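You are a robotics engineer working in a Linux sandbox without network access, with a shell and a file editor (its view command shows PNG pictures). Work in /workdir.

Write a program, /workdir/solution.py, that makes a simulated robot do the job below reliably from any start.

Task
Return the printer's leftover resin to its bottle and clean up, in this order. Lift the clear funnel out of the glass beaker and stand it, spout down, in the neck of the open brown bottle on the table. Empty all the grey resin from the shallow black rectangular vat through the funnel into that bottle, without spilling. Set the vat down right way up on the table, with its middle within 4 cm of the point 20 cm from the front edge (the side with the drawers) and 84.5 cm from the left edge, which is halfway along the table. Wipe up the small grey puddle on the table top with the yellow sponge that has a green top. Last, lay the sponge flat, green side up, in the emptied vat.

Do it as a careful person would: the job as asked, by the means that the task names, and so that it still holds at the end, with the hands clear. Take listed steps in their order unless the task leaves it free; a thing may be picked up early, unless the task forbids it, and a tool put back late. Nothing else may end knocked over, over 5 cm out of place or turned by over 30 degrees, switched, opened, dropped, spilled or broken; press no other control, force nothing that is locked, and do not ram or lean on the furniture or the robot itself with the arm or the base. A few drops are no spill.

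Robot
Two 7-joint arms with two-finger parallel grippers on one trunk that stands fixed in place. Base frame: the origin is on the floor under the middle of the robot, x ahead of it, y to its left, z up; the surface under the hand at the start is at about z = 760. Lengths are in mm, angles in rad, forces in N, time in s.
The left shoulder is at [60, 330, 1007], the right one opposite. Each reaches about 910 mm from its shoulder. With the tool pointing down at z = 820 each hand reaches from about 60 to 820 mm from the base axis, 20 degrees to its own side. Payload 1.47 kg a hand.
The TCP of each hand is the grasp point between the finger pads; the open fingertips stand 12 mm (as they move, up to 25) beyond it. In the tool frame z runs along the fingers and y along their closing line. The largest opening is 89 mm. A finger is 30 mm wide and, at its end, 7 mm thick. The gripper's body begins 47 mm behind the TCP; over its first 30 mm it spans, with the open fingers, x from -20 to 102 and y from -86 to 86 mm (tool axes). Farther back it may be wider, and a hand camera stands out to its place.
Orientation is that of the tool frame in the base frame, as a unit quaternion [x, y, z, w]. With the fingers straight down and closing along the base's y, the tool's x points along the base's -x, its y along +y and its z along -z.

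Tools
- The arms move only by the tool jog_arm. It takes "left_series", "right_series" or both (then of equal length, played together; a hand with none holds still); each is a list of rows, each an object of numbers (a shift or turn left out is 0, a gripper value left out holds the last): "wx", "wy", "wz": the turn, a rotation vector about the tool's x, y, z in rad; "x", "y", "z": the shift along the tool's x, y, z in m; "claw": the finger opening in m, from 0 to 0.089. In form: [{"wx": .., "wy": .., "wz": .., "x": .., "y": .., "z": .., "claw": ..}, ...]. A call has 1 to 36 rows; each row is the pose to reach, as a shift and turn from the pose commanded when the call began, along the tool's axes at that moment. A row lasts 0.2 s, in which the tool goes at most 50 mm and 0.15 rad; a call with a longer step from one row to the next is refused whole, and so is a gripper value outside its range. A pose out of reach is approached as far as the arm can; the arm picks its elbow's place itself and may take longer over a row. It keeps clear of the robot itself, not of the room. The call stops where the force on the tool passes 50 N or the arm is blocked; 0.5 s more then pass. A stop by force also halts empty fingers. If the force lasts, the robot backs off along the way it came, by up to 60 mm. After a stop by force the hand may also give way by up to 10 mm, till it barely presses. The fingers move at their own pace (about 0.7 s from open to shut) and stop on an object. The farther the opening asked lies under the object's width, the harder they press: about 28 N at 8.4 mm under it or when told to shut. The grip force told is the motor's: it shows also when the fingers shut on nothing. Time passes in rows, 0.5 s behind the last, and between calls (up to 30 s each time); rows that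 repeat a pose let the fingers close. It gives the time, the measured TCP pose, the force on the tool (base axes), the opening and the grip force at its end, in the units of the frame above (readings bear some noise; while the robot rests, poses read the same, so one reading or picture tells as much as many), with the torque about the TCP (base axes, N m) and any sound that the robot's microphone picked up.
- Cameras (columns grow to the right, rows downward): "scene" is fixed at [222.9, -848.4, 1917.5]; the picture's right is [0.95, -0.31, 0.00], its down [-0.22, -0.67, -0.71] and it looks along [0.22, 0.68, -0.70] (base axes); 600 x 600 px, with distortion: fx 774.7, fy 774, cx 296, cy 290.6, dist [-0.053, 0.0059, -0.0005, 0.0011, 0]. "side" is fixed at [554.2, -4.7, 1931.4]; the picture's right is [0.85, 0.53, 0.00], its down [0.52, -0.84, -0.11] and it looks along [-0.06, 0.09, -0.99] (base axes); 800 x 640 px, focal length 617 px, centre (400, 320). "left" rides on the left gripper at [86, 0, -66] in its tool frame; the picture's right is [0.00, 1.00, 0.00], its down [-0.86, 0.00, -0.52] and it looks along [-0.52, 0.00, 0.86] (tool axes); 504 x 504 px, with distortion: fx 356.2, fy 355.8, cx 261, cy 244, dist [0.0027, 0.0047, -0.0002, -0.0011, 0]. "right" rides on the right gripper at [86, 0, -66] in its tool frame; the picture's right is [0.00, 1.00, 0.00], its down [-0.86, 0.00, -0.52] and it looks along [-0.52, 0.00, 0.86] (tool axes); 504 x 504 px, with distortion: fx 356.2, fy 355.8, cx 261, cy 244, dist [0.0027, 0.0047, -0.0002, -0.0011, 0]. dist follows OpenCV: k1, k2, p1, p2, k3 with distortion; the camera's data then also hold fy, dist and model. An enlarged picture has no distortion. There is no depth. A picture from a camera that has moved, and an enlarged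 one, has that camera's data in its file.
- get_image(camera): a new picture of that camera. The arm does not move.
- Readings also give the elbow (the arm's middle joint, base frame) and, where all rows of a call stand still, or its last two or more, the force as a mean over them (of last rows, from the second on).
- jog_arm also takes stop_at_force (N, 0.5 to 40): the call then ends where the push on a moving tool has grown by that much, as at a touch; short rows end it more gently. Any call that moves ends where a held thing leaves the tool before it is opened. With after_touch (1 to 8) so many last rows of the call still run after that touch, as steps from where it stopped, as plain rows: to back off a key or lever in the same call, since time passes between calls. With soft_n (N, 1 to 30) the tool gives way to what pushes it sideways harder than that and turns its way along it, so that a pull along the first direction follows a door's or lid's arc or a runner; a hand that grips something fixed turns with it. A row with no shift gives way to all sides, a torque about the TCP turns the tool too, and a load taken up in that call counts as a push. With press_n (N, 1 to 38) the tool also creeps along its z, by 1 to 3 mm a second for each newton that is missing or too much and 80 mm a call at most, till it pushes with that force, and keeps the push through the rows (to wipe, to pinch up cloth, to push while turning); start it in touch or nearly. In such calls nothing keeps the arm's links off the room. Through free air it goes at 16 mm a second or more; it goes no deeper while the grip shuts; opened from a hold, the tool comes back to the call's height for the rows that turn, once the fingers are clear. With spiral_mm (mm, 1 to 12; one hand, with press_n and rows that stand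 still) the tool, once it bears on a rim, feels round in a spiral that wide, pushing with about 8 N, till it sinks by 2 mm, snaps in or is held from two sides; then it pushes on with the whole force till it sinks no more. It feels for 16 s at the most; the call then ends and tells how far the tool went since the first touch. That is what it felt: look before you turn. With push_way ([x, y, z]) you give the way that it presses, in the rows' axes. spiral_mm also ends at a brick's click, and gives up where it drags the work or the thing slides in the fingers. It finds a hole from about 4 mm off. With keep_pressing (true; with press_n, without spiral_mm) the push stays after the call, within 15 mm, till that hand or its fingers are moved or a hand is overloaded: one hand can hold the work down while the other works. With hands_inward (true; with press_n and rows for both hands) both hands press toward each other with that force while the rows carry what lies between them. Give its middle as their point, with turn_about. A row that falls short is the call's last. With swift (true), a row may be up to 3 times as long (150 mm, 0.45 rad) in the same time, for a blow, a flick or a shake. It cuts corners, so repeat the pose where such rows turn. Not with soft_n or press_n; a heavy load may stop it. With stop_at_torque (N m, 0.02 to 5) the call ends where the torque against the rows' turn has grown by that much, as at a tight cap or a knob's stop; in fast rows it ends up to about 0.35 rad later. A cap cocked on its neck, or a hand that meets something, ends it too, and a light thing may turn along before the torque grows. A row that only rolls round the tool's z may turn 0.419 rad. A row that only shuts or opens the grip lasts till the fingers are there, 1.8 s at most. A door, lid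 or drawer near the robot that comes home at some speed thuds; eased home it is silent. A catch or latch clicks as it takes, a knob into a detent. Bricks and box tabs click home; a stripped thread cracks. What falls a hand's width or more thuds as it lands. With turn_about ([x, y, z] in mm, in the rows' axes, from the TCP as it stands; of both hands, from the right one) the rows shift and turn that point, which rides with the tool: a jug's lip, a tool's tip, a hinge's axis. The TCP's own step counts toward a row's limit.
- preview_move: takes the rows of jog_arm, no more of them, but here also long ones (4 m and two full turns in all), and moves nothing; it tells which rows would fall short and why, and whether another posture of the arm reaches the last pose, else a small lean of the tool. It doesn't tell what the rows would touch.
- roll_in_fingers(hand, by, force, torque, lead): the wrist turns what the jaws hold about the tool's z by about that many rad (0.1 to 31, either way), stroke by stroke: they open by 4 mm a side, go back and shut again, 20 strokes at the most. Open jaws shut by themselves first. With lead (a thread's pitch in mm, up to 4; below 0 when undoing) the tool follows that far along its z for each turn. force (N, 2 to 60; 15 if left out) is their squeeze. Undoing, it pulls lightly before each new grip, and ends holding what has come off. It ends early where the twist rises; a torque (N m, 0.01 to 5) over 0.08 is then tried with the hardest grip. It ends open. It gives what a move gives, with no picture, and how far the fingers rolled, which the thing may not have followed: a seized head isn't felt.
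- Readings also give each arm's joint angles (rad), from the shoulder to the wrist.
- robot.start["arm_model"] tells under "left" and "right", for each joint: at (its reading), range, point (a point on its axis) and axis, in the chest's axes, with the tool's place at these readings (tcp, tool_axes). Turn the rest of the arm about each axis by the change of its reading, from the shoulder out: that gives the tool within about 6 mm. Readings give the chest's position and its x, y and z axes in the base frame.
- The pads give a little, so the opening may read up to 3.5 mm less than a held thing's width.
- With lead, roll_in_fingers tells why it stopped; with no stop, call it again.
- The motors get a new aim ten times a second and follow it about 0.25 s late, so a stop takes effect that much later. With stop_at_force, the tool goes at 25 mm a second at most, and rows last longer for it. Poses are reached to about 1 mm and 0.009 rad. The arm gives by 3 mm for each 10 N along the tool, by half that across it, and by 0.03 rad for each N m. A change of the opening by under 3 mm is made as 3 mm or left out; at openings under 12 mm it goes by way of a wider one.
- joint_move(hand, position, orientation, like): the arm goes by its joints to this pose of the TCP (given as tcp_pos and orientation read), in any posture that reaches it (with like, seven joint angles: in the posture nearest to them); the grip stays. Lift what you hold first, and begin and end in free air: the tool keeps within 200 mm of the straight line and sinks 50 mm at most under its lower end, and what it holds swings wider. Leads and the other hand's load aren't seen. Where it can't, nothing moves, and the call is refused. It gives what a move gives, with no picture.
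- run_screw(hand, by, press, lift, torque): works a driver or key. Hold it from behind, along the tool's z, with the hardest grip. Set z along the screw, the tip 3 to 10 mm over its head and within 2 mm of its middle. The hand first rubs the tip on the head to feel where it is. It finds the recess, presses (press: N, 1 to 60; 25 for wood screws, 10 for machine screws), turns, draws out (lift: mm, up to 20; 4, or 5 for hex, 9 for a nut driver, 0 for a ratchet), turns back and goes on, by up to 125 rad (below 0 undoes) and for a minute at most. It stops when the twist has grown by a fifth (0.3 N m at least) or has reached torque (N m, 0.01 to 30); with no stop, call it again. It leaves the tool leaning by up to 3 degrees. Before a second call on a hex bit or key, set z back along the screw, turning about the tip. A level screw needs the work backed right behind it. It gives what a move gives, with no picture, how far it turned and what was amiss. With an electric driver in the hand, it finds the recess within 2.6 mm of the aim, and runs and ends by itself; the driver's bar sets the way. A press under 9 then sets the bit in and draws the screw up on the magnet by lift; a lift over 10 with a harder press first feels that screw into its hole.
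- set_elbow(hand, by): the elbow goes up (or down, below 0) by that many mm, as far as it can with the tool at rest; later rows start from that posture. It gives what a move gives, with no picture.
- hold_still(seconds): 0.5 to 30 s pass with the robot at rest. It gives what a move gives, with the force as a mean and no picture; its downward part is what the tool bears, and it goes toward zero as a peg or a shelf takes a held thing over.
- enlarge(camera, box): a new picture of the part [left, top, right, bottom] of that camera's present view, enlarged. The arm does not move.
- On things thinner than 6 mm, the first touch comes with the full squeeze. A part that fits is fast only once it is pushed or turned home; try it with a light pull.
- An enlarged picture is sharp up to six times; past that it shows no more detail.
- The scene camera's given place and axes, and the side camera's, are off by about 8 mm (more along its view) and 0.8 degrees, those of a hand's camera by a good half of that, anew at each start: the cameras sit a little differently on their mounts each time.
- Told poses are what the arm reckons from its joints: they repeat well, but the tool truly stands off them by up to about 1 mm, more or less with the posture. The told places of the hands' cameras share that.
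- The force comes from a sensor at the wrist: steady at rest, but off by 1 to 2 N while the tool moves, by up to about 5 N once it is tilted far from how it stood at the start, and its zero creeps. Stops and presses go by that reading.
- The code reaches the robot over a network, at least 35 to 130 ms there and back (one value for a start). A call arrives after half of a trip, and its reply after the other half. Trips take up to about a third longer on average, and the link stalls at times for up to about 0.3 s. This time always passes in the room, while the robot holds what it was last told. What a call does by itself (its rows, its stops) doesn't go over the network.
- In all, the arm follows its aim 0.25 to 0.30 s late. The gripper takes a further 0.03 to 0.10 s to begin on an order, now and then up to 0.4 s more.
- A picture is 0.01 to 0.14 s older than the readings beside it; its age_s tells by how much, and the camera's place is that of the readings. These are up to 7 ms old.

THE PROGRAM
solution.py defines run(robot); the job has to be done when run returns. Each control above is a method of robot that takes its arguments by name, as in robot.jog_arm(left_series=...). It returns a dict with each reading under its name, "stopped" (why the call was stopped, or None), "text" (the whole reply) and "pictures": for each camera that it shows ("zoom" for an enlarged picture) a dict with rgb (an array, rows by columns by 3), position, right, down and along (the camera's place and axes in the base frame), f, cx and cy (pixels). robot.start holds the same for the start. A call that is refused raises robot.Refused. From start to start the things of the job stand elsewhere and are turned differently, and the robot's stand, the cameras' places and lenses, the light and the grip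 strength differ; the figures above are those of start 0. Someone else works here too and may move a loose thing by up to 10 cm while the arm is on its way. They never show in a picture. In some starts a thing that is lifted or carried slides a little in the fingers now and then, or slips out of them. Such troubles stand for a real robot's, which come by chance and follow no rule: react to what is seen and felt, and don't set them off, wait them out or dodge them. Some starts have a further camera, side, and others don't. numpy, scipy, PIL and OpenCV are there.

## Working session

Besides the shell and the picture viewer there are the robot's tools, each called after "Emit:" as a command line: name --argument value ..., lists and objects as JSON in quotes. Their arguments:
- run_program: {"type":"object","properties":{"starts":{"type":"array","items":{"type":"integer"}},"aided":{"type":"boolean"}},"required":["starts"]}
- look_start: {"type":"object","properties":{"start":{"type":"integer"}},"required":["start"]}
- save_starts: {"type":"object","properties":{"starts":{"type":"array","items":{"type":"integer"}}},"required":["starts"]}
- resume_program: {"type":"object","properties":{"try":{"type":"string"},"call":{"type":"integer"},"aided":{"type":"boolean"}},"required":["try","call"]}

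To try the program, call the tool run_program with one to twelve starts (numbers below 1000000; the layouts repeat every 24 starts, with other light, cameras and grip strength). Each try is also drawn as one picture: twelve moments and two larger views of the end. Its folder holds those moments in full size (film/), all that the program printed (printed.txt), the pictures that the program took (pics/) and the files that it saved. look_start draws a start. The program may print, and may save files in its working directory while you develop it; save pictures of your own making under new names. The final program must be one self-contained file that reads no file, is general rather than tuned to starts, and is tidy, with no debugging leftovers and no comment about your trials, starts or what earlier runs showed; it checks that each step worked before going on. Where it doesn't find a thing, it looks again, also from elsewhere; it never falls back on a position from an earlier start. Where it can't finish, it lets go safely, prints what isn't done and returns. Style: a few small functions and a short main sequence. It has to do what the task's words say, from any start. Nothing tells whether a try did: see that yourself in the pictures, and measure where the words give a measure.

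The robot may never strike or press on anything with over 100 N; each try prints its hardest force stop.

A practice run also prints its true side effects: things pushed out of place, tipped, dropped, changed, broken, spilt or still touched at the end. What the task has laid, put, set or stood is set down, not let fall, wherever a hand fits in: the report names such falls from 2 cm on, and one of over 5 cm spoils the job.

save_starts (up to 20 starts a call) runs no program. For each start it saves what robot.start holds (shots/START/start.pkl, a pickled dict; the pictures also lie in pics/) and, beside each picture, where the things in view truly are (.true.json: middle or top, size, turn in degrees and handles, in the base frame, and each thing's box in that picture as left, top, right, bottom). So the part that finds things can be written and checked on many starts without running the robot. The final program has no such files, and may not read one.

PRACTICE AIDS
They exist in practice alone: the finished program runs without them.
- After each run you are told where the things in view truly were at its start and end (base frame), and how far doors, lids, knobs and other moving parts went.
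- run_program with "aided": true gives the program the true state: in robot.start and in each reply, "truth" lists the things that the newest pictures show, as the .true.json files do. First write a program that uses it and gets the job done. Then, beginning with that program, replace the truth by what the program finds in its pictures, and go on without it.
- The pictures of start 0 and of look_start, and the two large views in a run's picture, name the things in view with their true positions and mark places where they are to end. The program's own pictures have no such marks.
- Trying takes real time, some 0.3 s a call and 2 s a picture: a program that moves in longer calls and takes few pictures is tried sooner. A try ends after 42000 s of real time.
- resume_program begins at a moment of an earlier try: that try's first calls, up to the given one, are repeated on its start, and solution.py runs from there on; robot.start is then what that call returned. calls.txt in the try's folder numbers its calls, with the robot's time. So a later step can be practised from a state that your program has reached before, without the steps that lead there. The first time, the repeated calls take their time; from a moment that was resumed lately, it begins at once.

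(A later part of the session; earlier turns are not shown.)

```bash
cd /workdir && cat core.py
```

```text
"""Returns leftover resin to its bottle and cleans up, guided by the hand cameras.

Lengths are in mm and angles in degrees. A pose is a 4x4 matrix in the base frame;
a grip is the pose of the tool in the frame of the thing that it holds.
"""
from collections import namedtuple
from contextlib import suppress
from itertools import product

import cv2
import numpy as np
from numpy.linalg import inv, norm
from scipy.spatial.transform import Rotation

X, Y, Z = RED, GREEN, BLUE = np.eye(3)
WOOD = RED - (GREEN + BLUE) / 2
TABLE = 760            # height of the table top
TRAVEL = 1050          # tool height that clears the bottle with the funnel in it
SEATED = 48.5          # the rim of the seated funnel above the top of the neck
GOAL = (200, -845, 0)  # the vat's place, from the table's front left corner


class Mishap(Exception):
    """Something did not go as expected."""


def expect(condition, complaint):
    if not condition:
        raise Mishap(complaint)


# ---------------------------------------------------------------- poses

def shift(*offset):
    pose = np.eye(4)
    pose[:3, 3] = np.hstack(offset)
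    return pose


def turn(axis, angle):
    pose = np.eye(4)
    pose[:3, :3] = Rotation.from_rotvec(axis / norm(axis) * angle, degrees=True).as_matrix()
    return pose


def place(pose):
    return pose[:3, 3]


def moved_to(pose, point):
    return shift(point - place(pose)) @ pose


def apply(pose, points):
    return np.asarray(points) @ pose[:3, :3].T + place(pose)


def rotvec(pose):
    return Rotation.from_matrix(pose[:3, :3]).as_rotvec()


def heading(vector):
    return np.degrees(np.arctan2(vector[1], vector[0]))


def slant(vector):
    return np.degrees(np.arctan2(norm(vector[:2]), abs(vector[2])))


def leaning(lean):
    """The tool pointing down and leaning towards +x, with its camera on the upper side."""
    return turn(Y, -lean) @ turn(X, 180)


def between(start, end, step, swing):
    """Poses from start to end, at most step mm and swing degrees apart."""
    way, rotation = place(end) - place(start), rotvec(inv(start) @ end)
    count = int(max(norm(way) / step, np.degrees(norm(rotation)) / swing)) + 1
    for part in np.linspace(0, 1, count + 1)[1:]:
        pose = shift(part * way) @ start
        pose[:3, :3] = start[:3, :3] @ Rotation.from_rotvec(part * rotation).as_matrix()
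        yield pose


# ---------------------------------------------------------------- seeing
# An outline has a row for each edge point: its place, its outward normal, the weights of the
# step in log colour across it, and whether it shows only facing the camera (1) or away (-1).

def edge(start, end, outward, tint, facing=0, count=12):
    return np.c_[np.linspace(start, end, count), np.tile(np.r_[outward, tint, facing], (count, 1))]


def ring(radius, centre, tint, count=48):
    outward = np.array([turn(Z, 360 * i / count)[:3, 0] for i in range(count)])
    return np.c_[centre + radius * outward, outward, np.tile(np.r_[tint, 0], (count, 1))]


def rectangle(x, y, z, tint, facing=0):
    return np.vstack([edge((s * x, 6 - y, z), (s * x, y - 6, z), s * X, tint, facing) for s in (1, -1)]
                     + [edge((6 - x, s * y, z), (x - 6, s * y, z), s * Y, tint, facing) for s in (1, -1)])


def vat_outline(level):
    outer, inner = 2 * (RED + WOOD), -3 * BLUE
    return np.vstack([rectangle(81.5, 54.3, 26, outer, -1), rectangle(81.5, 54.3, 0, outer, 1),
                      rectangle(73.5, 45, 26, inner, 1), rectangle(73.5, 45, level, inner, -1)])


def wall_outline(side):
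    """The screws on one long wall of the vat, and that wall's far end."""
    screws = [ring(radius, (x, 51 * side, 26.5), weight * GREEN, 8)
              for x in range(-60, 61, 30) for radius, weight in ((1.7, -4), (0.6, 4))]
    return np.vstack(screws + [edge((81.5, 45 * side, 26), (81.5, 10 * side, 26), X, 2 * (RED + WOOD), count=8)])


FINGERS = np.vstack([part for s in (1, -1) for part in (
    edge((15, 47 * s, 12), (15, 50.5 * s, 12), Z, 3 * RED, count=4),
    edge((11, 44.4 * s, 11), (-11, 44.4 * s, 11), Z, 3 * RED),
    edge((-15, 44.4 * s, 7), (-15, 44.4 * s, -20), -X, 3 * RED),
    edge((15, 51.4 * s, 10), (15, 51.4 * s, -2), s * Y, 3 * RED))])
TABLE_CORNER = np.vstack([edge(-10 * Y, -1100 * Y, -X, -4 * WOOD, count=40), edge(10 * X, 350 * X, Y, -4 * WOOD, count=24)])
FUNNEL_RIM = np.vstack([ring(44.7, 0, -3 * BLUE), ring(41.5, 0, 8 * BLUE)])
FUNNEL_WITH_SPOUT = np.vstack([FUNNEL_RIM, ring(6, -86 * Z, -3 * BLUE, 16)])

# The outline, the heights over the table at which its frame may lie, how far its height and
# its turns about x, y and z may be off, the least quality of a match, and the edges' sharpness.
Shape = namedtuple("Shape", "outline heights freedom least blur", defaults=[0])
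SHAPES = {
    "funnel": Shape(FUNNEL_RIM, (114, 168 + SEATED), (5, 12, 12, 0), 0.3),
    "bottle": Shape(np.vstack([ring(15.5, 0, 3 * WOOD + 2 * RED), ring(38, -43 * Z, 8 * WOOD)]), (168,), (0, 0, 0, 0), 0.35),
    "vat": Shape(vat_outline(8), (0,), (0, 0, 0, 90), 0.35),
    "sponge": Shape(rectangle(47, 31.7, 32, 3 * (RED - GREEN)), (0,), (4, 0, 0, 90), 0.5),
    "puddle": Shape(ring(32, 0, 2 * WOOD - BLUE), (0,), (0, 0, 0, 0), 0.55, 5),
}


class View:
    """A hand camera's picture as log colours, with the map from the base frame to its pixels."""

    def __init__(self, picture, camera_error=0):
        lens = np.array([[picture["f"], 0, picture["cx"]], [0, picture.get("fy", picture["f"]), picture["cy"]], [0, 0, 1]])
        rgb = cv2.undistort(picture["rgb"], lens, np.array(picture.get("dist", np.zeros(5))))
        self.colour = np.log(cv2.GaussianBlur(rgb.astype(np.float32), (0, 0), 0.8) + 10)
        self.colour[:3] = self.colour[-3:] = self.colour[:, :3] = self.colour[:, -3:] = np.nan
        self.eye = picture["position"] + camera_error
        axes = np.array([picture["right"], picture["down"], picture["along"]])
        self.matrix = lens @ np.c_[axes, -axes @ self.eye]

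    def hide_fingers(self, tool, opening):
        tip = np.interp(opening, (30, 60, 89), (26, 22, 13))
        finger = ((-1.5, tip), (9, tip), (-1.5, tip - 45), (16, tip - 45))
        linkage = ((3, tip - 30), (22, tip - 30), (3, -60), (50, -60))
        for side, part in product((1, -1), (finger, linkage)):
            corners = np.array([(x, side * (opening / 2 + y), z) for x in (-16, 16) for y, z in part])
            hull = cv2.convexHull(np.column_stack(self.pixels(tool, corners)).astype(np.int32))
            cv2.fillConvexPoly(self.colour, hull, (np.nan,) * 3)

    def pixels(self, poses, points):
        points = np.c_[points, np.ones(len(points))].T.astype(np.float32)
        u, v, depth = np.moveaxis((self.matrix @ poses).astype(np.float32) @ points, -2, 0)
        return u / np.maximum(depth, 1), v / np.maximum(depth, 1)

    def sample(self, poses, points):
        """The colour of each point in each pose; NaN where it can't be seen."""
        return cv2.remap(self.colour, *self.pixels(poses, points), cv2.INTER_LINEAR, borderValue=(np.nan,) * 3)

    def contrast(self, outline, poses, gap):
        """How well each edge point shows in each pose, from -1 to 1, judged gap mm to either side."""
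        points, outward, tint, facing = outline[:, :3], outline[:, 3:6], outline[:, 6:9], outline[:, 9]
        step = self.sample(poses, points + gap * outward) - self.sample(poses, points - gap * outward)
        eye = np.einsum("kji,kj->ki", poses[:, :3, :3], self.eye - poses[:, :3, 3])
        shows = facing * (eye @ outward.T - (points * outward).sum(1)) >= 0
        return np.where(shows, np.tanh(np.einsum("knc,nc->kn", step, tint.astype(np.float32))), np.nan)


def fit(outline, views, guess, spread, count=30000, pivot=None, coarse=5, blur=0):
    """The pose that lays the outline best on the views, and the quality of that match.

    It lies within spread (three shifts, three turns, in the pivot's frame) of the guess.
    """
    random = np.random.default_rng(0)
    spread = np.array(spread, float)
    pivot = guess if pivot is None else pivot
    fine = max(blur, min(norm(view.eye - place(guess)) for view in views) / 300)
    offsets = random.uniform(-1, 1, (count, 6)) * spread
    offsets[:1000] *= 0.1
    for gap in np.geomspace(max(coarse, fine), fine, 10):
        poses = np.tile(np.eye(4), (len(offsets), 1, 1))
        poses[:, :3, 3] = offsets[:, :3]
        poses[:, :3, :3] = Rotation.from_rotvec(offsets[:, 3:], degrees=True).as_matrix()
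        poses = pivot @ poses @ inv(pivot) @ guess
        scores = np.concatenate([sum(np.nansum(view.contrast(outline, batch, gap), axis=1) for view in views)
                                 for batch in np.array_split(poses, len(poses) // 4000 + 1)])
        best = np.argsort(-scores)[:40]
        tries = offsets[best].repeat(30, 0) + 0.4 * np.minimum(gap, spread) * random.normal(size=(1200, 6))
        offsets = np.r_[offsets[best], np.clip(tries, -spread, spread)]
    seen = np.hstack([view.contrast(outline, poses[best[:1]], 1.5 * fine) for view in views])
    return poses[best[0]], np.nansum(seen) / max(np.isfinite(seen).sum(), 40)


def grey_area(views, centre):
    """The area round a point of the table, in mm2, that no view shows as bare wood."""
    grid = np.array([(x, y, 0) for x, y in product(range(-90, 91, 2), repeat=2) if np.hypot(x, y) < 90])
    wood = [view.sample(shift(centre)[None], grid)[0] @ WOOD for view in views]
    bare = np.any([shade > 0.55 * np.nanmedian(shade) for shade in wood], axis=0)
    return 4 * np.sum(~bare & (norm(grid, axis=1) < 65))


# ---------------------------------------------------------------- moving

# Spheres that stand for the fingers, the gripper, the wrist and the camera, in the tool's frame.
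HAND = np.array([(0, 48, -8, 16), (0, -48, -8, 16), (0, 62, -58, 25), (0, -62, -58, 25), (0, 0, -85, 50),
                 (0, 0, -130, 56), (0, 0, -190, 50), (0, 0, -247, 90), (90, 0, -80, 24)], float)
BRISK, GENTLE = (35, 7), (11, 2.5)  # mm and degrees for each row
EASY_POSTURE = [0, -1.1, 0, 2.6, 0, 1.3, 0]


class Arm:
    def __init__(self, robot, side):
        self.robot, self.side = robot, side
        self.shoulder = np.array([60, 330 if side == "left" else -330, 1007.0])
        self.home = self.facing(self.shoulder + (260, 0, 70), 20)
        self.pace = BRISK
        self.camera_errors = []
        self.read(robot.start)

    def read(self, reply):
        self.pose = shift(reply[self.side + "_tcp_pos"])
        self.pose[:3, :3] = Rotation.from_quat(reply[self.side + "_orientation"]).as_matrix()
        self.width, self.joints = reply[self.side + "_width"], reply[self.side + "_joint angles"]
        self.holds = self.width > 2 and reply[self.side + "_grasp_force"] > 1

    def bearing(self, point):
        return heading(point - self.shoulder)

    def facing(self, point, lean):
        return shift(point) @ turn(Z, self.bearing(point)) @ leaning(lean)

    def twist(self, pose):
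        """How far the wrist is rolled from the middle of its range."""
        return (heading(pose[:3, 1]) - self.bearing(place(pose)) + 270) % 360 - 180

    def slack(self, pose):
        """The reach that is left over in this pose."""
        to_wrist = apply(inv(pose), self.shoulder) + 247 * Z
        return 649 - np.hypot(to_wrist[2], norm(to_wrist[:2]) - 76)

    def follow(self, poses, claw=None, **options):
        """Runs through the poses, a row each. Tells whether a guarded move ended at a touch."""
        poses = list(poses)
        for first in range(0, len(poses), 34):
            part, rows = poses[first:first + 34], []
            for pose in part + part[-1:] * 2:
                change = inv(self.pose) @ pose
                rows.append(dict(zip(("x", "y", "z", "wx", "wy", "wz"), np.r_[place(change) / 1000, rotvec(change)].tolist())))
                if claw is not None:
                    rows[-1]["claw"] = claw / 1000
            reply = self.robot.jog_arm(**{self.side + "_series": rows}, **options)
            self.read(reply)
            if reply["stopped"] and "stop_at_force" in options:
                return True
            expect(not reply["stopped"], reply["stopped"])
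            expect(norm(place(self.pose) - place(part[-1])) < 25, f"the {self.side} arm fell short")
        return False

    def move(self, pose, pace=None, **options):
        return self.follow(between(self.pose, pose, *(pace or self.pace)), **options)

    def set_fingers(self, opening):
        self.follow([self.pose], claw=opening)

    def travel(self, pose, **options):
        """Goes up, across and down, turning the way round that the wrist allows."""
        start, end = place(self.pose), place(pose)
        if norm((end - start)[:2]) < 30:
            self.move(pose, **options)
            return
        up, over = (np.r_[point[:2], max(point[2], TRAVEL)] for point in (start, end))
        swing = self.twist(pose) - self.twist(self.pose) + self.bearing(end) - self.bearing(start)
        stops = [self.pose, moved_to(self.pose, up), moved_to(turn(Z, swing / 2) @ self.pose, (up + over) / 2), moved_to(pose, over), pose]
        self.follow([row for a, b in zip(stops, stops[1:]) for row in between(a, b, *self.pace)], **options)

    def park(self):
        if norm(place(self.pose) - place(self.home)) < 10:
            return
        self.travel(self.home)
        if abs(self.joints[2]) > 0.8:
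            with suppress(self.robot.Refused):
                self.read(self.robot.joint_move(hand=self.side, position=place(self.home).tolist(), like=EASY_POSTURE,
                                                orientation=Rotation.from_rotvec(rotvec(self.home)).as_quat().tolist()))

    def look(self):
        """A new view. Wide open fingers show how the camera sits on its mount, which corrects all views."""
        picture = self.robot.get_image(camera=self.side)["pictures"][self.side]
        if self.width > 88:
            fingers, quality = fit(FINGERS, [View(picture)], self.pose, (18, 18, 18, 0, 0, 0), 8000)
            if quality > 0.3:
                self.camera_errors.append(place(inv(fingers) @ self.pose))
        view = View(picture, self.pose[:3, :3] @ np.median(self.camera_errors or [np.zeros(3)], axis=0))
        view.hide_fingers(self.pose, self.width)
        return view

    def look_past_load(self, point, sideways=0):
        """A view of a point of the table that a held sponge doesn't hide."""
        self.travel(self.facing(point, 10) @ shift(-25, sideways, -320))
        return self.look()


# ---------------------------------------------------------------- planning

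def clearance(pose, posts):
    """The least gap between the hand and upright cylinders, given by top and radius."""
    centres = apply(pose, HAND[:, :3])
    gaps = [np.hypot(np.maximum(0, norm(centres[:, :2] - top[:2], axis=1) - radius), np.maximum(0, centres[:, 2] - top[2])) - HAND[:, 3]
            for top, radius in posts]
    return np.min(gaps, initial=1000)


def effort(arm, pose, posts, others=()):
< truncated lines 321-334 >
... tool's pose with the vat tipped over the far corner of the gripped wall, above the funnel."""
    side = np.sign(grip[1, 3])
    tipped = turn(turn(Z, 47 * side)[:3, 1], tilt) @ shift(-80, -52 * side, -10) @ grip
    pose = corner = shift(rim + Z * np.interp(tilt, (0, 20, 90), (42, 24, 12)))
    for _ in range(4):
        pose = corner @ turn(Z, arm.bearing(place(pose)) - heading(tipped[:3, 2])) @ tipped
    return pose


def funnel_grasps(job):
    """Pinch the side of the cone that is nearest to the shoulder."""
    funnel, neck = job.where("funnel"), place(job.where("bottle"))
    for arm, roll in zip(job.arms, (-90, 90)):
        grip = shift(-42 * X) @ leaning(31) @ turn(Z, roll) @ shift(-9 * Z)
        pose = funnel @ turn(Z, arm.bearing(place(funnel)) - heading(funnel[:3, 0]))
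        yield effort(arm, pose @ grip, [], [upright(arm, neck + 120 * Z) @ grip]) + (roll > 0), arm, pose, grip


def vat_grasps(job):
    """Pinch the middle of a long wall, with the fingertips just above the resin."""
    rim = place(job.where("funnel"))
    for arm, yaw, side, lean in product(job.arms, (0, 180), (1, -1), (30, 40, 50)):
        grip = shift(0, 50 * side, 9 + 15 * np.sin(np.radians(lean))) @ leaning(lean) @ shift(-24.5 * Z)
        pose = job.where("vat") @ turn(Z, yaw)
        pouring = [pour_pose(arm, grip, rim, tilt) for tilt in range(0, 91, 15)]
        yield effort(arm, pose @ grip, job.posts(), pouring), arm, pose, grip


def sponge_grasps(job):
    """Squeeze the sponge across its width, with the fingertips well above its underside."""
    for arm, yaw, lean in product(job.arms, (0, 180), (0, 20, 35, 45, -20)):
        grip = shift(0, 0, 15 + 15 * np.sin(np.radians(abs(lean)))) @ leaning(lean) @ shift(-23 * Z)
        pose = job.where("sponge") @ turn(Z, yaw)
        yield effort(arm, pose @ grip, job.posts()), arm, pose, grip


# The grasps to choose from, where to look from first, the openings to come in with, to hold
# and to let go, the force that tells that it stands, and the pace at which it is carried.
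Handling = namedtuple("Handling", "grasps lookout opening hold release touch pace")
HANDLING = {
    "funnel": Handling(funnel_grasps, (0, 0, 130), 32, 0, 26, 2.5, (15, 5)),
    "vat": Handling(vat_grasps, (-100, 0, 130), 32, 0, 28, 5, GENTLE),
    "sponge": Handling(sponge_grasps, (0, 0, 130), 89, 44, 75, 2.5, BRISK),
}
# For each arm, the tool's places and leans from which the table is surveyed.
VANTAGES = ([((520, 40, 1100), 55), ((440, 180, 1130), 45), ((330, 560, 1150), 35)],
            [((450, -60, 1080), 45), ((370, -190, 1100), 42)])
VANTAGE_SHIFTS = [(0, 0, 0), (-50, 70, 0), (-20, -40, 20), (-80, 10, 30)]


# ---------------------------------------------------------------- the workplace

class Job:
    """Where the things were last seen, what is held and what has been done."""

    def __init__(self, robot):
        self.robot, self.arms = robot, (Arm(robot, "left"), Arm(robot, "right"))
        self.shapes, self.at = dict(SHAPES), {}
        self.held = self.arm = self.grip = self.origin = None
        self.surveys, self.emptied, self.wiped = 0, False, False

    def where(self, name):
        expect(name in self.at, f"the {name} has not been found")
        return self.at[name]

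    def posts(self):
        return [(place(self.at[name]), radius) for name, radius in (("funnel", 44), ("beaker", 38)) if name in self.at]

    def use(self, arm):
        for other in self.arms:
            if other is not arm:
                other.park()
        self.arm = arm

    def survey(self):
        """Looks over the table with both hands, each time from other places, and notes what is there."""
        offset, views = np.array(VANTAGE_SHIFTS[self.surveys % len(VANTAGE_SHIFTS)]), []
        self.surveys += 1
        for arm, vantages in zip(self.arms, VANTAGES):
            self.use(arm)
            for point, lean in vantages:
                arm.travel(arm.facing(point + offset, lean), claw=89)
                views.append(arm.look())
        corner, quality = fit(TABLE_CORNER, views, shift(230, 700, TABLE), (150, 200, 0, 0, 0, 10))
        if quality > 0.45:
            self.at.setdefault("goal", corner @ shift(GOAL))
        for name, shape in self.shapes.items():
            pose, quality = max((fit(shape.outline, views, shift(550, 50, TABLE + height), (350, 400, *shape.freedom),
                                     30000 + 1000 * shape.freedom[3], blur=shape.blur) for height in shape.heights), key=lambda match: match[1])
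            if quality > shape.least:
                self.at[name] = pose

    def locate(self, name, view, guess=None):
        """Finds a thing again near its last place, and tells how far its outline has moved."""
        shape, last = self.shapes[name], self.where(name) if guess is None else guess
        height = min(shape.heights, key=lambda height: abs(TABLE + height - last[2, 3]))
        level = shift(last[:2, 3], TABLE + height) @ turn(Z, heading(last[:3, 0]))
        pose, quality = fit(shape.outline, [view], level, (130, 130, *shape.freedom), 15000 + 400 * shape.freedom[3])
        expect(quality > shape.least, f"the {name} is not to be seen where it should be")
        self.at[name] = pose
        return norm(apply(pose, shape.outline[:, :3]) - apply(last, shape.outline[:, :3]), axis=1).mean()

    def approach(self, name, grip):
        """Brings the open fingers round a thing, looking on the way. False if it has moved meanwhile."""
        arm, handling = self.arm, HANDLING[name]
        arm.travel(shift(handling.lookout) @ self.at[name] @ grip @ shift(-70 * Z), claw=handling.opening)
        if self.locate(name, arm.look()) > 20:
            return False
        near = self.at[name] @ grip @ shift(-70 * Z)
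        expect(not arm.move(near, stop_at_force=8), f"something is in the way to the {name}")
        if self.locate(name, arm.look()) > 12:
            return False
        if not arm.move(self.at[name] @ grip, (5, 2), stop_at_force=6):
            with suppress(Mishap):
                if self.locate(name, arm.look()) < 7:
                    return True
        arm.move(near, GENTLE)
        self.locate(name, arm.look())
        return False

    def take(self, name):
        """Grips a thing, unless it is held already."""
        if self.held != name:
            handling = HANDLING[name]
            for _ in range(4):
                _, arm, self.at[name], self.grip = min(handling.grasps(self), key=lambda grasp: grasp[0])
                self.use(arm)
                if self.approach(name, self.grip):
                    break
            else:
                raise Mishap(f"the fingers don't get round the {name}")
            self.held, self.origin = name, self.at.pop(name)
            arm.pace = handling.pace
            arm.set_fingers(handling.hold)
        expect(self.arm.holds, f"the {name} is not in the fingers")
        return self.arm

    def lower(self, pose):
        """Lowers the held thing to a pose by touch, and tells how far above that it came to stand."""
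        arm, target = self.arm, pose @ self.grip
        arm.travel(shift(70 * Z) @ target)
        if not arm.move(shift(18 * Z) @ target, (5, 2), stop_at_force=5):
            arm.move(shift(-15 * Z) @ target, (1.2, 1), stop_at_force=HANDLING[self.held].touch)
        return arm.pose[2, 3] - target[2, 3]

    def release(self):
        """Opens the fingers and draws them out; round the sponge they open wide once above the vat's rim."""
        arm, handling = self.arm, HANDLING[self.held]
        arm.set_fingers(handling.release)
        self.held, arm.pace = None, BRISK
        arm.move(arm.pose @ shift(-12 * Z), (4, 1))
        arm.set_fingers(handling.opening)
        arm.move(arm.pose @ shift(-60 * Z), GENTLE)

    def put(self, pose):
        """Sets the held thing down and looks where it has ended."""
        name = self.held
        expect(self.lower(pose) < 17, f"the {name} came to stand too high")
        expect(self.arm.holds, f"the {name} has left the fingers")
        self.release()
        self.locate(name, self.arm.look(), pose)

    def vat_place(self):
        goal = self.where("goal")
        return goal @ turn(Z, self.arm.bearing(place(goal)) / 2)

    def let_go(self):
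        """Puts down whatever is held in a free place, and takes the hands away."""
        if self.held:
            if self.arm.holds:
                self.lower(self.vat_place() if self.held == "vat" else self.origin)
            self.release()
        self.use(None)


# ---------------------------------------------------------------- the steps

def stand_funnel(job):
    arm = job.take("funnel")
    job.at.setdefault("beaker", job.origin @ shift(-19 * Z))
    arm.move(shift(175 * Z) @ arm.pose)
    for _ in range(4):
        arm.travel(upright(arm, place(job.where("bottle")) + (SEATED + 70) * Z) @ job.grip)
        view, assumed = arm.look(), arm.pose @ inv(job.grip)
        funnel, quality = fit(FUNNEL_WITH_SPOUT, [view], assumed, (14, 5, 16, 15, 15, 15), pivot=arm.pose, coarse=3)
        expect(arm.holds and quality > 0.4, "the funnel is not straight in the fingers")
        job.locate("bottle", view)
        job.grip = inv(funnel) @ arm.pose
        if norm((apply(funnel, -86 * Z) - place(job.at["bottle"]))[:2]) < 4:
            job.put(upright(arm, place(job.at["bottle"]) + SEATED * Z))
            return
    raise Mishap("the spout doesn't come over the neck")


def vat_slide(job, view):
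    """How far the gripped wall has slid in the fingers, in the vat's frame; None if it can't be told."""
    side, assumed = np.sign(job.grip[1, 3]), job.arm.pose @ inv(job.grip)
    expect(job.arm.holds, "the vat has left the fingers")
    vat, quality = fit(wall_outline(side), [view], assumed, (15, 2, 15, 0, 7, 1), 120000, job.arm.pose, coarse=0.8)
    middle = np.array([0, 51 * side, 26])
    return apply(inv(assumed) @ vat, middle) - middle if quality > 0.4 else None


def check_vat_grip(job):
    view = job.arm.look()
    slide = vat_slide(job, view)
    expect(slide is not None and slide[2] > -6, "the vat has slid in the fingers")
    return view, slide


def bring_vat_to_funnel(job):
    """Carries the vat, by way of the free middle of the table, to where the funnel shows beside it."""
    arm, grip = job.arm, job.grip
    arm.move(shift(20 * Z) @ arm.pose, (3, 1))
    arm.move(shift(100 * Z) @ arm.pose)
    check_vat_grip(job)
    level = pour_pose(arm, grip, place(job.where("funnel")), 0) @ inv(grip)
    arm.move(moved_to(level, np.r_[job.where("goal")[:2, 3], level[2, 3]]) @ grip)
    check_vat_grip(job)
    for _ in range(3):
        level = pour_pose(arm, grip, place(job.at["funnel"]), 0) @ inv(grip)
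        arm.move(level @ shift(10, -65 * np.sign(grip[1, 3]), 0) @ grip)
        view, slide = check_vat_grip(job)
        if job.locate("funnel", view) < 15:
            return slide
    raise Mishap("the funnel doesn't stay in its place")


def still_runs(job):
    """Whether the picture of the tipped vat's corner and the funnel changes within some seconds."""
    before = job.arm.look()
    job.robot.hold_still(seconds=4)
    after = job.arm.look()
    around = np.array(list(product(range(-24, 25, 2), range(-24, 25, 2), range(-20, 21, 4))))
    rim = job.at["funnel"][None]
    return np.mean(np.abs(after.sample(rim, around) - before.sample(rim, around))[..., 2] > 0.2) > 0.01


def empty_vat(job):
    job.where("goal")
    arm = job.take("vat")
    slide = bring_vat_to_funnel(job)
    rim, tilt = place(job.at["funnel"]), 0

    def tip(start, end, rows):
        arm.follow(pour_pose(arm, shift(-slide) @ job.grip, rim, angle) for angle in np.linspace(start, end, rows + 1)[1:])

    arm.move(pour_pose(arm, shift(-slide) @ job.grip, rim, 0))
    try:
        for further, rows in ((15, 14), (30, 34), (45, 34), (65, 25), (88, 25)):
            tip(tilt, further, rows)
            tilt, seen = further, vat_slide(job, arm.look())
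            slide = slide if seen is None else seen
        job.robot.hold_still(seconds=4)
        job.emptied = any(not still_runs(job) for _ in range(8))
    finally:
        if job.emptied or arm.holds:
            tip(tilt, 0, 34)
    expect(job.emptied, "resin still runs from the vat")
    job.shapes["vat"] = job.shapes["vat"]._replace(outline=vat_outline(1))


def set_vat_down(job):
    job.take("vat")
    job.put(job.vat_place())


def wipe_puddle(job):
    puddle = job.where("puddle")
    arm = job.take("sponge")
    posts = job.posts() + [(apply(job.where("vat"), (x, 0, 27)), 60) for x in (-45, 45)]
    strokes = [shift(10 * np.sin(phase / 2), 50 * np.sin(phase), 0) for phase in np.linspace(0, 8 * np.pi, 89)[1:]]
    start = min((puddle @ turn(Z, yaw) for yaw in range(0, 360, 30)),
                key=lambda pose: max(effort(arm, pose @ shift(y * Y) @ job.grip, posts) for y in (-55, 55)))
    expect(job.lower(start) < 25 and arm.holds, "the sponge doesn't come down on the puddle")
    touching = inv(start) @ arm.pose
    arm.follow((start @ stroke @ touching for stroke in strokes), press_n=6, push_way=(-arm.pose[2, :3]).tolist())
    views = [arm.look_past_load(place(puddle), sideways) for sideways in (-110, 110)]
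    job.wiped = grey_area(views, place(puddle)) < 60


def lay_sponge(job):
    arm = job.take("sponge")
    job.locate("vat", arm.look_past_load(place(job.where("vat"))))
    job.put(min((job.at["vat"] @ turn(Z, yaw) @ shift(2 * Z) for yaw in (0, 180)),
                key=lambda pose: effort(arm, pose @ job.grip, job.posts())))
    job.locate("vat", arm.look())


def funnel_stands(job):
    funnel = job.at.get("funnel")
    return funnel is not None and funnel[2, 3] > TABLE + 200 and slant(funnel[:3, 2]) < 15


def lies_at(job, name, other, tolerance):
    return name in job.at and other in job.at and norm(place(inv(job.at[other]) @ job.at[name])[:2] / tolerance) < 1


STEPS = (
    ("stand the funnel in the bottle", stand_funnel, funnel_stands),
    ("empty the vat", empty_vat, lambda job: job.emptied),
    ("set the vat down in its place", set_vat_down, lambda job: lies_at(job, "vat", "goal", 25)),
    ("wipe up the puddle", wipe_puddle, lambda job: job.wiped),
    ("lay the sponge in the vat", lay_sponge, lambda job: lies_at(job, "sponge", "vat", (30, 16))),
)


def run(robot):
    job, lost = Job(robot), True
    for _ in range(15):
        step = next((step for _, step, done in STEPS if not done(job)), None)
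        if step is None:
            break
        try:
            if lost:
                job.let_go()
                job.survey()
                lost = False
            else:
                step(job)
        except (Mishap, robot.Refused) as trouble:
            print(f"Looking again: {trouble}")
            lost = True
    with suppress(Mishap, robot.Refused):
        job.let_go()
    left = [words for words, _, done in STEPS if not done(job)]
    print("Not done: " + "; ".join(left) if left else "Done.")
```

```bash
cd /workdir && cat dev.py; cat mk.sh; ls; ls -t | head
```

```text
# ======================= development wrapper (not part of the final program)
import pickle as _pk, sys as _sys, time as _time, builtins as _b
_LOG = open('log.txt', 'w')
def _log(*a): _b.print(*a, file=_LOG, flush=True)
def print(*a): _b.print(*a); _log('##', *a)
np.set_printoptions(precision=1, suppress=True, linewidth=200)
_TR, _N, _LAST = {}, [0], {}
_fit, _look, _run, _read, _follow = fit, Arm.look, run, Arm.read, Arm.follow
def _truth_of(name):
    t = _TR.get({'funnel': 'funnel', 'bottle': 'grey resin bottle', 'vat': 'resin vat', 'sponge': 'sponge'}.get(name))
    if not t: return None
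    c = np.array(t['centre'])
    if name == 'funnel': return c - 4.5 * turn(Z, t['yaw'])[:3, 0] + 43 * Z
    return c + Z * {'bottle': 84, 'vat': -13.2, 'sponge': -16}[name]
def fit(outline, views, guess, spread, *a, **k):
    P, q = _fit(outline, views, guess, spread, *a, **k)
    f = _sys._getframe(1); who = f.f_code.co_name
    name = f.f_locals.get('name') or {'stand_funnel': 'funnel', 'vat_slide': 'vat'}.get(who)
    if outline is FINGERS: _log('    cal', place(inv(P) @ guess), 'q%.2f' % q); return P, q
    if outline is TABLE_CORNER: name = 'corner'
    t = _truth_of(name)
    _log('    fit', who, name, np.round(place(P)), 'yaw%.0f tilt%.0f q%.2f' % (heading(P[:3, 0]), slant(P[:3, 2]), q), 'd', np.round(place(inv(guess) @ P)) if who in ('locate', 'vat_slide', 'stand_funnel') else '', '' if t is None else 'ERR %s' % np.round(place(P) - t))
    return P, q
def _lookd(self):
    get = self.robot.get_image; box = {}
    class R:
        def get_image(s, **k): box.update(get(**k)); return box
    robot, self.robot = self.robot, R()
    try:
        o = R().get_image(camera=self.side)
        class R2:
            def get_image(s, **k): return o
        self.robot = R2()
        t = {a['name']: a for a in o.get('truth', [])}; _TR.update(t); _N[0] += 1
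        who = _sys._getframe(1).f_code.co_name
        _log('look', _N[0], who, ' '.join('%s%s t%s' % (k[:3], np.array(t[k]['centre']).astype(int), t[k].get('tilt')) for k in ('funnel', 'resin vat', 'grey resin bottle', 'sponge') if k in t and norm(np.array(t[k]['centre']) - _LAST.get(k, 0)) > 2.5))
        _LAST.update({k: np.array(v['centre']) for k, v in t.items() if 'centre' in v})
        v = _look(self)
    finally: self.robot = robot
    _pk.dump(dict(pic=o['pictures'][self.side], truth=t, pose=self.pose, side=self.side, width=self.width, cal=np.median(self.camera_errors or [np.zeros(3)], axis=0)), open('d%02d_%s.pkl' % (_N[0], who), 'wb'))
    return v
Arm.look = _lookd
def _readd(self, r):
    _read(self, r); s = self.side
    extra = [l[:110] for l in r.get('text', '').split('\n') if not l.startswith(('left_', 'right_', 'chest', 'time')) and 'joints allow' not in l and l.strip()] if r.get('time') else ''
    _log('  %s %s %s w%s g%s F%s q%s %s' % (s[0], r.get('time'), np.round(place(self.pose)).astype(int), self.width, r[s + '_grasp_force'], np.array(r[s + '_ft_force']), np.round(self.joints, 1), extra or ''))
Arm.read = _readd
_grey, _runs = grey_area, still_runs
def grey_area(*a): g = _grey(*a); _log('    grey', g); return g
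def still_runs(j): g = _runs(j); _log('    runs', g); return g
def run(robot):
    _TR.update({a['name']: a for a in robot.start.get('truth', [])})
    _run(robot)
cat /workdir/core.py /workdir/dev.py > /workdir/solution.py
aided.py
base.py
cal.pkl
core.py
dev.py
dump.py
g.py
lg.py
m1.py
mk.sh
mont.py
p1.py
p2.py
p3.py
p4.py
p5.py
pics
reach.py
rs.py
runs
shots
slips.py
solution.py
start0
t1.py
t2.py
t3.py
t4.py
t5.py
t6.py
t7.py
t8.py
tools.py
v
vis.py
vt.py
solution.py
mk.sh
dev.py
core.py
runs
t8.py
t7.py
vis.py
t6.py
t5.py
```

Emit:
run_program --starts '[0,1]' --aided true

```text
start 0: the program ran to its end; ended at 344 s after 116 calls; force stops 0; side effects: none; picture: runs/012_start0/film.png
truly, at the start (base frame, mm): funnel middle [540.0, 245.0, 831.0], turned -90.0 degrees; resin vat middle [605.0, -210.0, 773.0], turned 143.0 degrees; grey resin bottle middle [723.0, 97.0, 844.0], turned 178.0 degrees; table top top [682.0, -137.0, 760.0], turned -90.0 degrees; sponge middle [381.0, 175.0, 776.0]; vat top [605.0, -210.0, 764.0], turned 143.0 degrees
truly, at the end (base frame, mm): funnel middle [721.0, 93.0, 934.0], turned -111.0 degrees; resin vat middle [486.0, -137.0, 773.0], turned 157.0 degrees; grey resin bottle middle [723.0, 97.0, 844.0], turned 178.0 degrees; table top top [682.0, -137.0, 760.0], turned -90.0 degrees; sponge middle [484.0, -134.0, 778.0]; vat top [486.0, -137.0, 764.0], turned 157.0 degrees; lab beaker middle [539.0, 251.0, 807.0], turned -91.0 degrees; wash tub lid middle [615.0, -412.0, 852.0], turned -90.0 degrees; alcohol wash tub middle [615.0, -412.0, 802.0], turned -90.0 degrees; spray trigger middle [721.0, -366.0, 924.0], turned to -0.0 degrees (shut 0.0, open 26.0)
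truly, parts that move: spray trigger turns from 0 (shut) to 26 (open) degrees: -0 at the start, -0 to -0 on the way, -0 at the end; middle table drawer slides from 0 (shut) to 330 (open) mm: 0 at the start, 0 to 0 on the way, 0 at the end; left table drawer slides from 0 (shut) to 330 (open) mm: 0 at the start, 0 to 0 on the way, 0 at the end; easel back leg turns from 0 (shut) to 34 (open) degrees: -0 at the start, -0 to -0 on the way, -0 at the end; right vat clamp turns from 0 (shut) to 90 (open) degrees: 0 at the start, 0 to 0 on the way, 0 at the end; printer power switch slides from 0 (shut) to 9 (open) mm: -0 at the start, -0 to -0 on the way, -0 at the end; printer print button slides from 0 (shut) to 2 (open) mm: -0 at the start, -0 to -0 on the way, -0 at the end; printer clean button slides from 0 (shut) to 2 (open) mm: -0 at the start, -0 to -0 on the way, -0 at the end
Done.

start 1: the program ran to its end; ended at 346 s after 116 calls; force stops 0; side effects: none; picture: runs/012_start1/film.png
truly, at the start (base frame, mm): funnel middle [540.0, 296.0, 831.0], turned -90.0 degrees; resin vat middle [607.0, -162.0, 773.0], turned 162.0 degrees; grey resin bottle middle [783.0, -30.0, 844.0], turned 145.0 degrees; table top top [683.0, -86.0, 760.0], turned -90.0 degrees; sponge middle [684.0, 201.0, 776.0]; vat top [607.0, -162.0, 764.0], turned 162.0 degrees
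truly, at the end (base frame, mm): funnel middle [781.0, -33.0, 933.0], turned -125.0 degrees; resin vat middle [482.0, -89.0, 773.0], turned -165.0 degrees; grey resin bottle middle [783.0, -30.0, 844.0], turned 145.0 degrees; table top top [683.0, -86.0, 760.0], turned -90.0 degrees; sponge middle [484.0, -86.0, 778.0]; vat top [482.0, -89.0, 764.0], turned -165.0 degrees; lab beaker middle [541.0, 302.0, 807.0], turned -93.0 degrees; wash tub lid middle [615.0, -362.0, 852.0], turned -90.0 degrees; alcohol wash tub middle [615.0, -362.0, 802.0], turned -90.0 degrees; spray trigger middle [721.0, -316.0, 924.0], turned to -0.0 degrees (shut 0.0, open 26.0)
truly, parts that move: spray trigger turns from 0 (shut) to 26 (open) degrees: -0 at the start, -0 to -0 on the way, -0 at the end; printer print button slides from 0 (shut) to 2 (open) mm: -0 at the start, -0 to -0 on the way, -0 at the end; printer clean button slides from 0 (shut) to 2 (open) mm: -0 at the start, -0 to -0 on the way, -0 at the end; printer home button slides from 0 (shut) to 2 (open) mm: -0 at the start, -0 to -0 on the way, -0 at the end; printer power switch slides from 0 (shut) to 9 (open) mm: -0 at the start, -0 to -0 on the way, -0 at the end; printer up button slides from 0 (shut) to 2 (open) mm: -0 at the start, -0 to -0 on the way, -0 at the end; lamp swing arm turns from 0 (shut) to 80 (open) degrees: 80 at the start, 80 to 80 on the way, 80 at the end; right vat clamp turns from 0 (shut) to 90 (open) degrees: 0 at the start, 0 to 0 on the way, 0 at the end
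Done.
```

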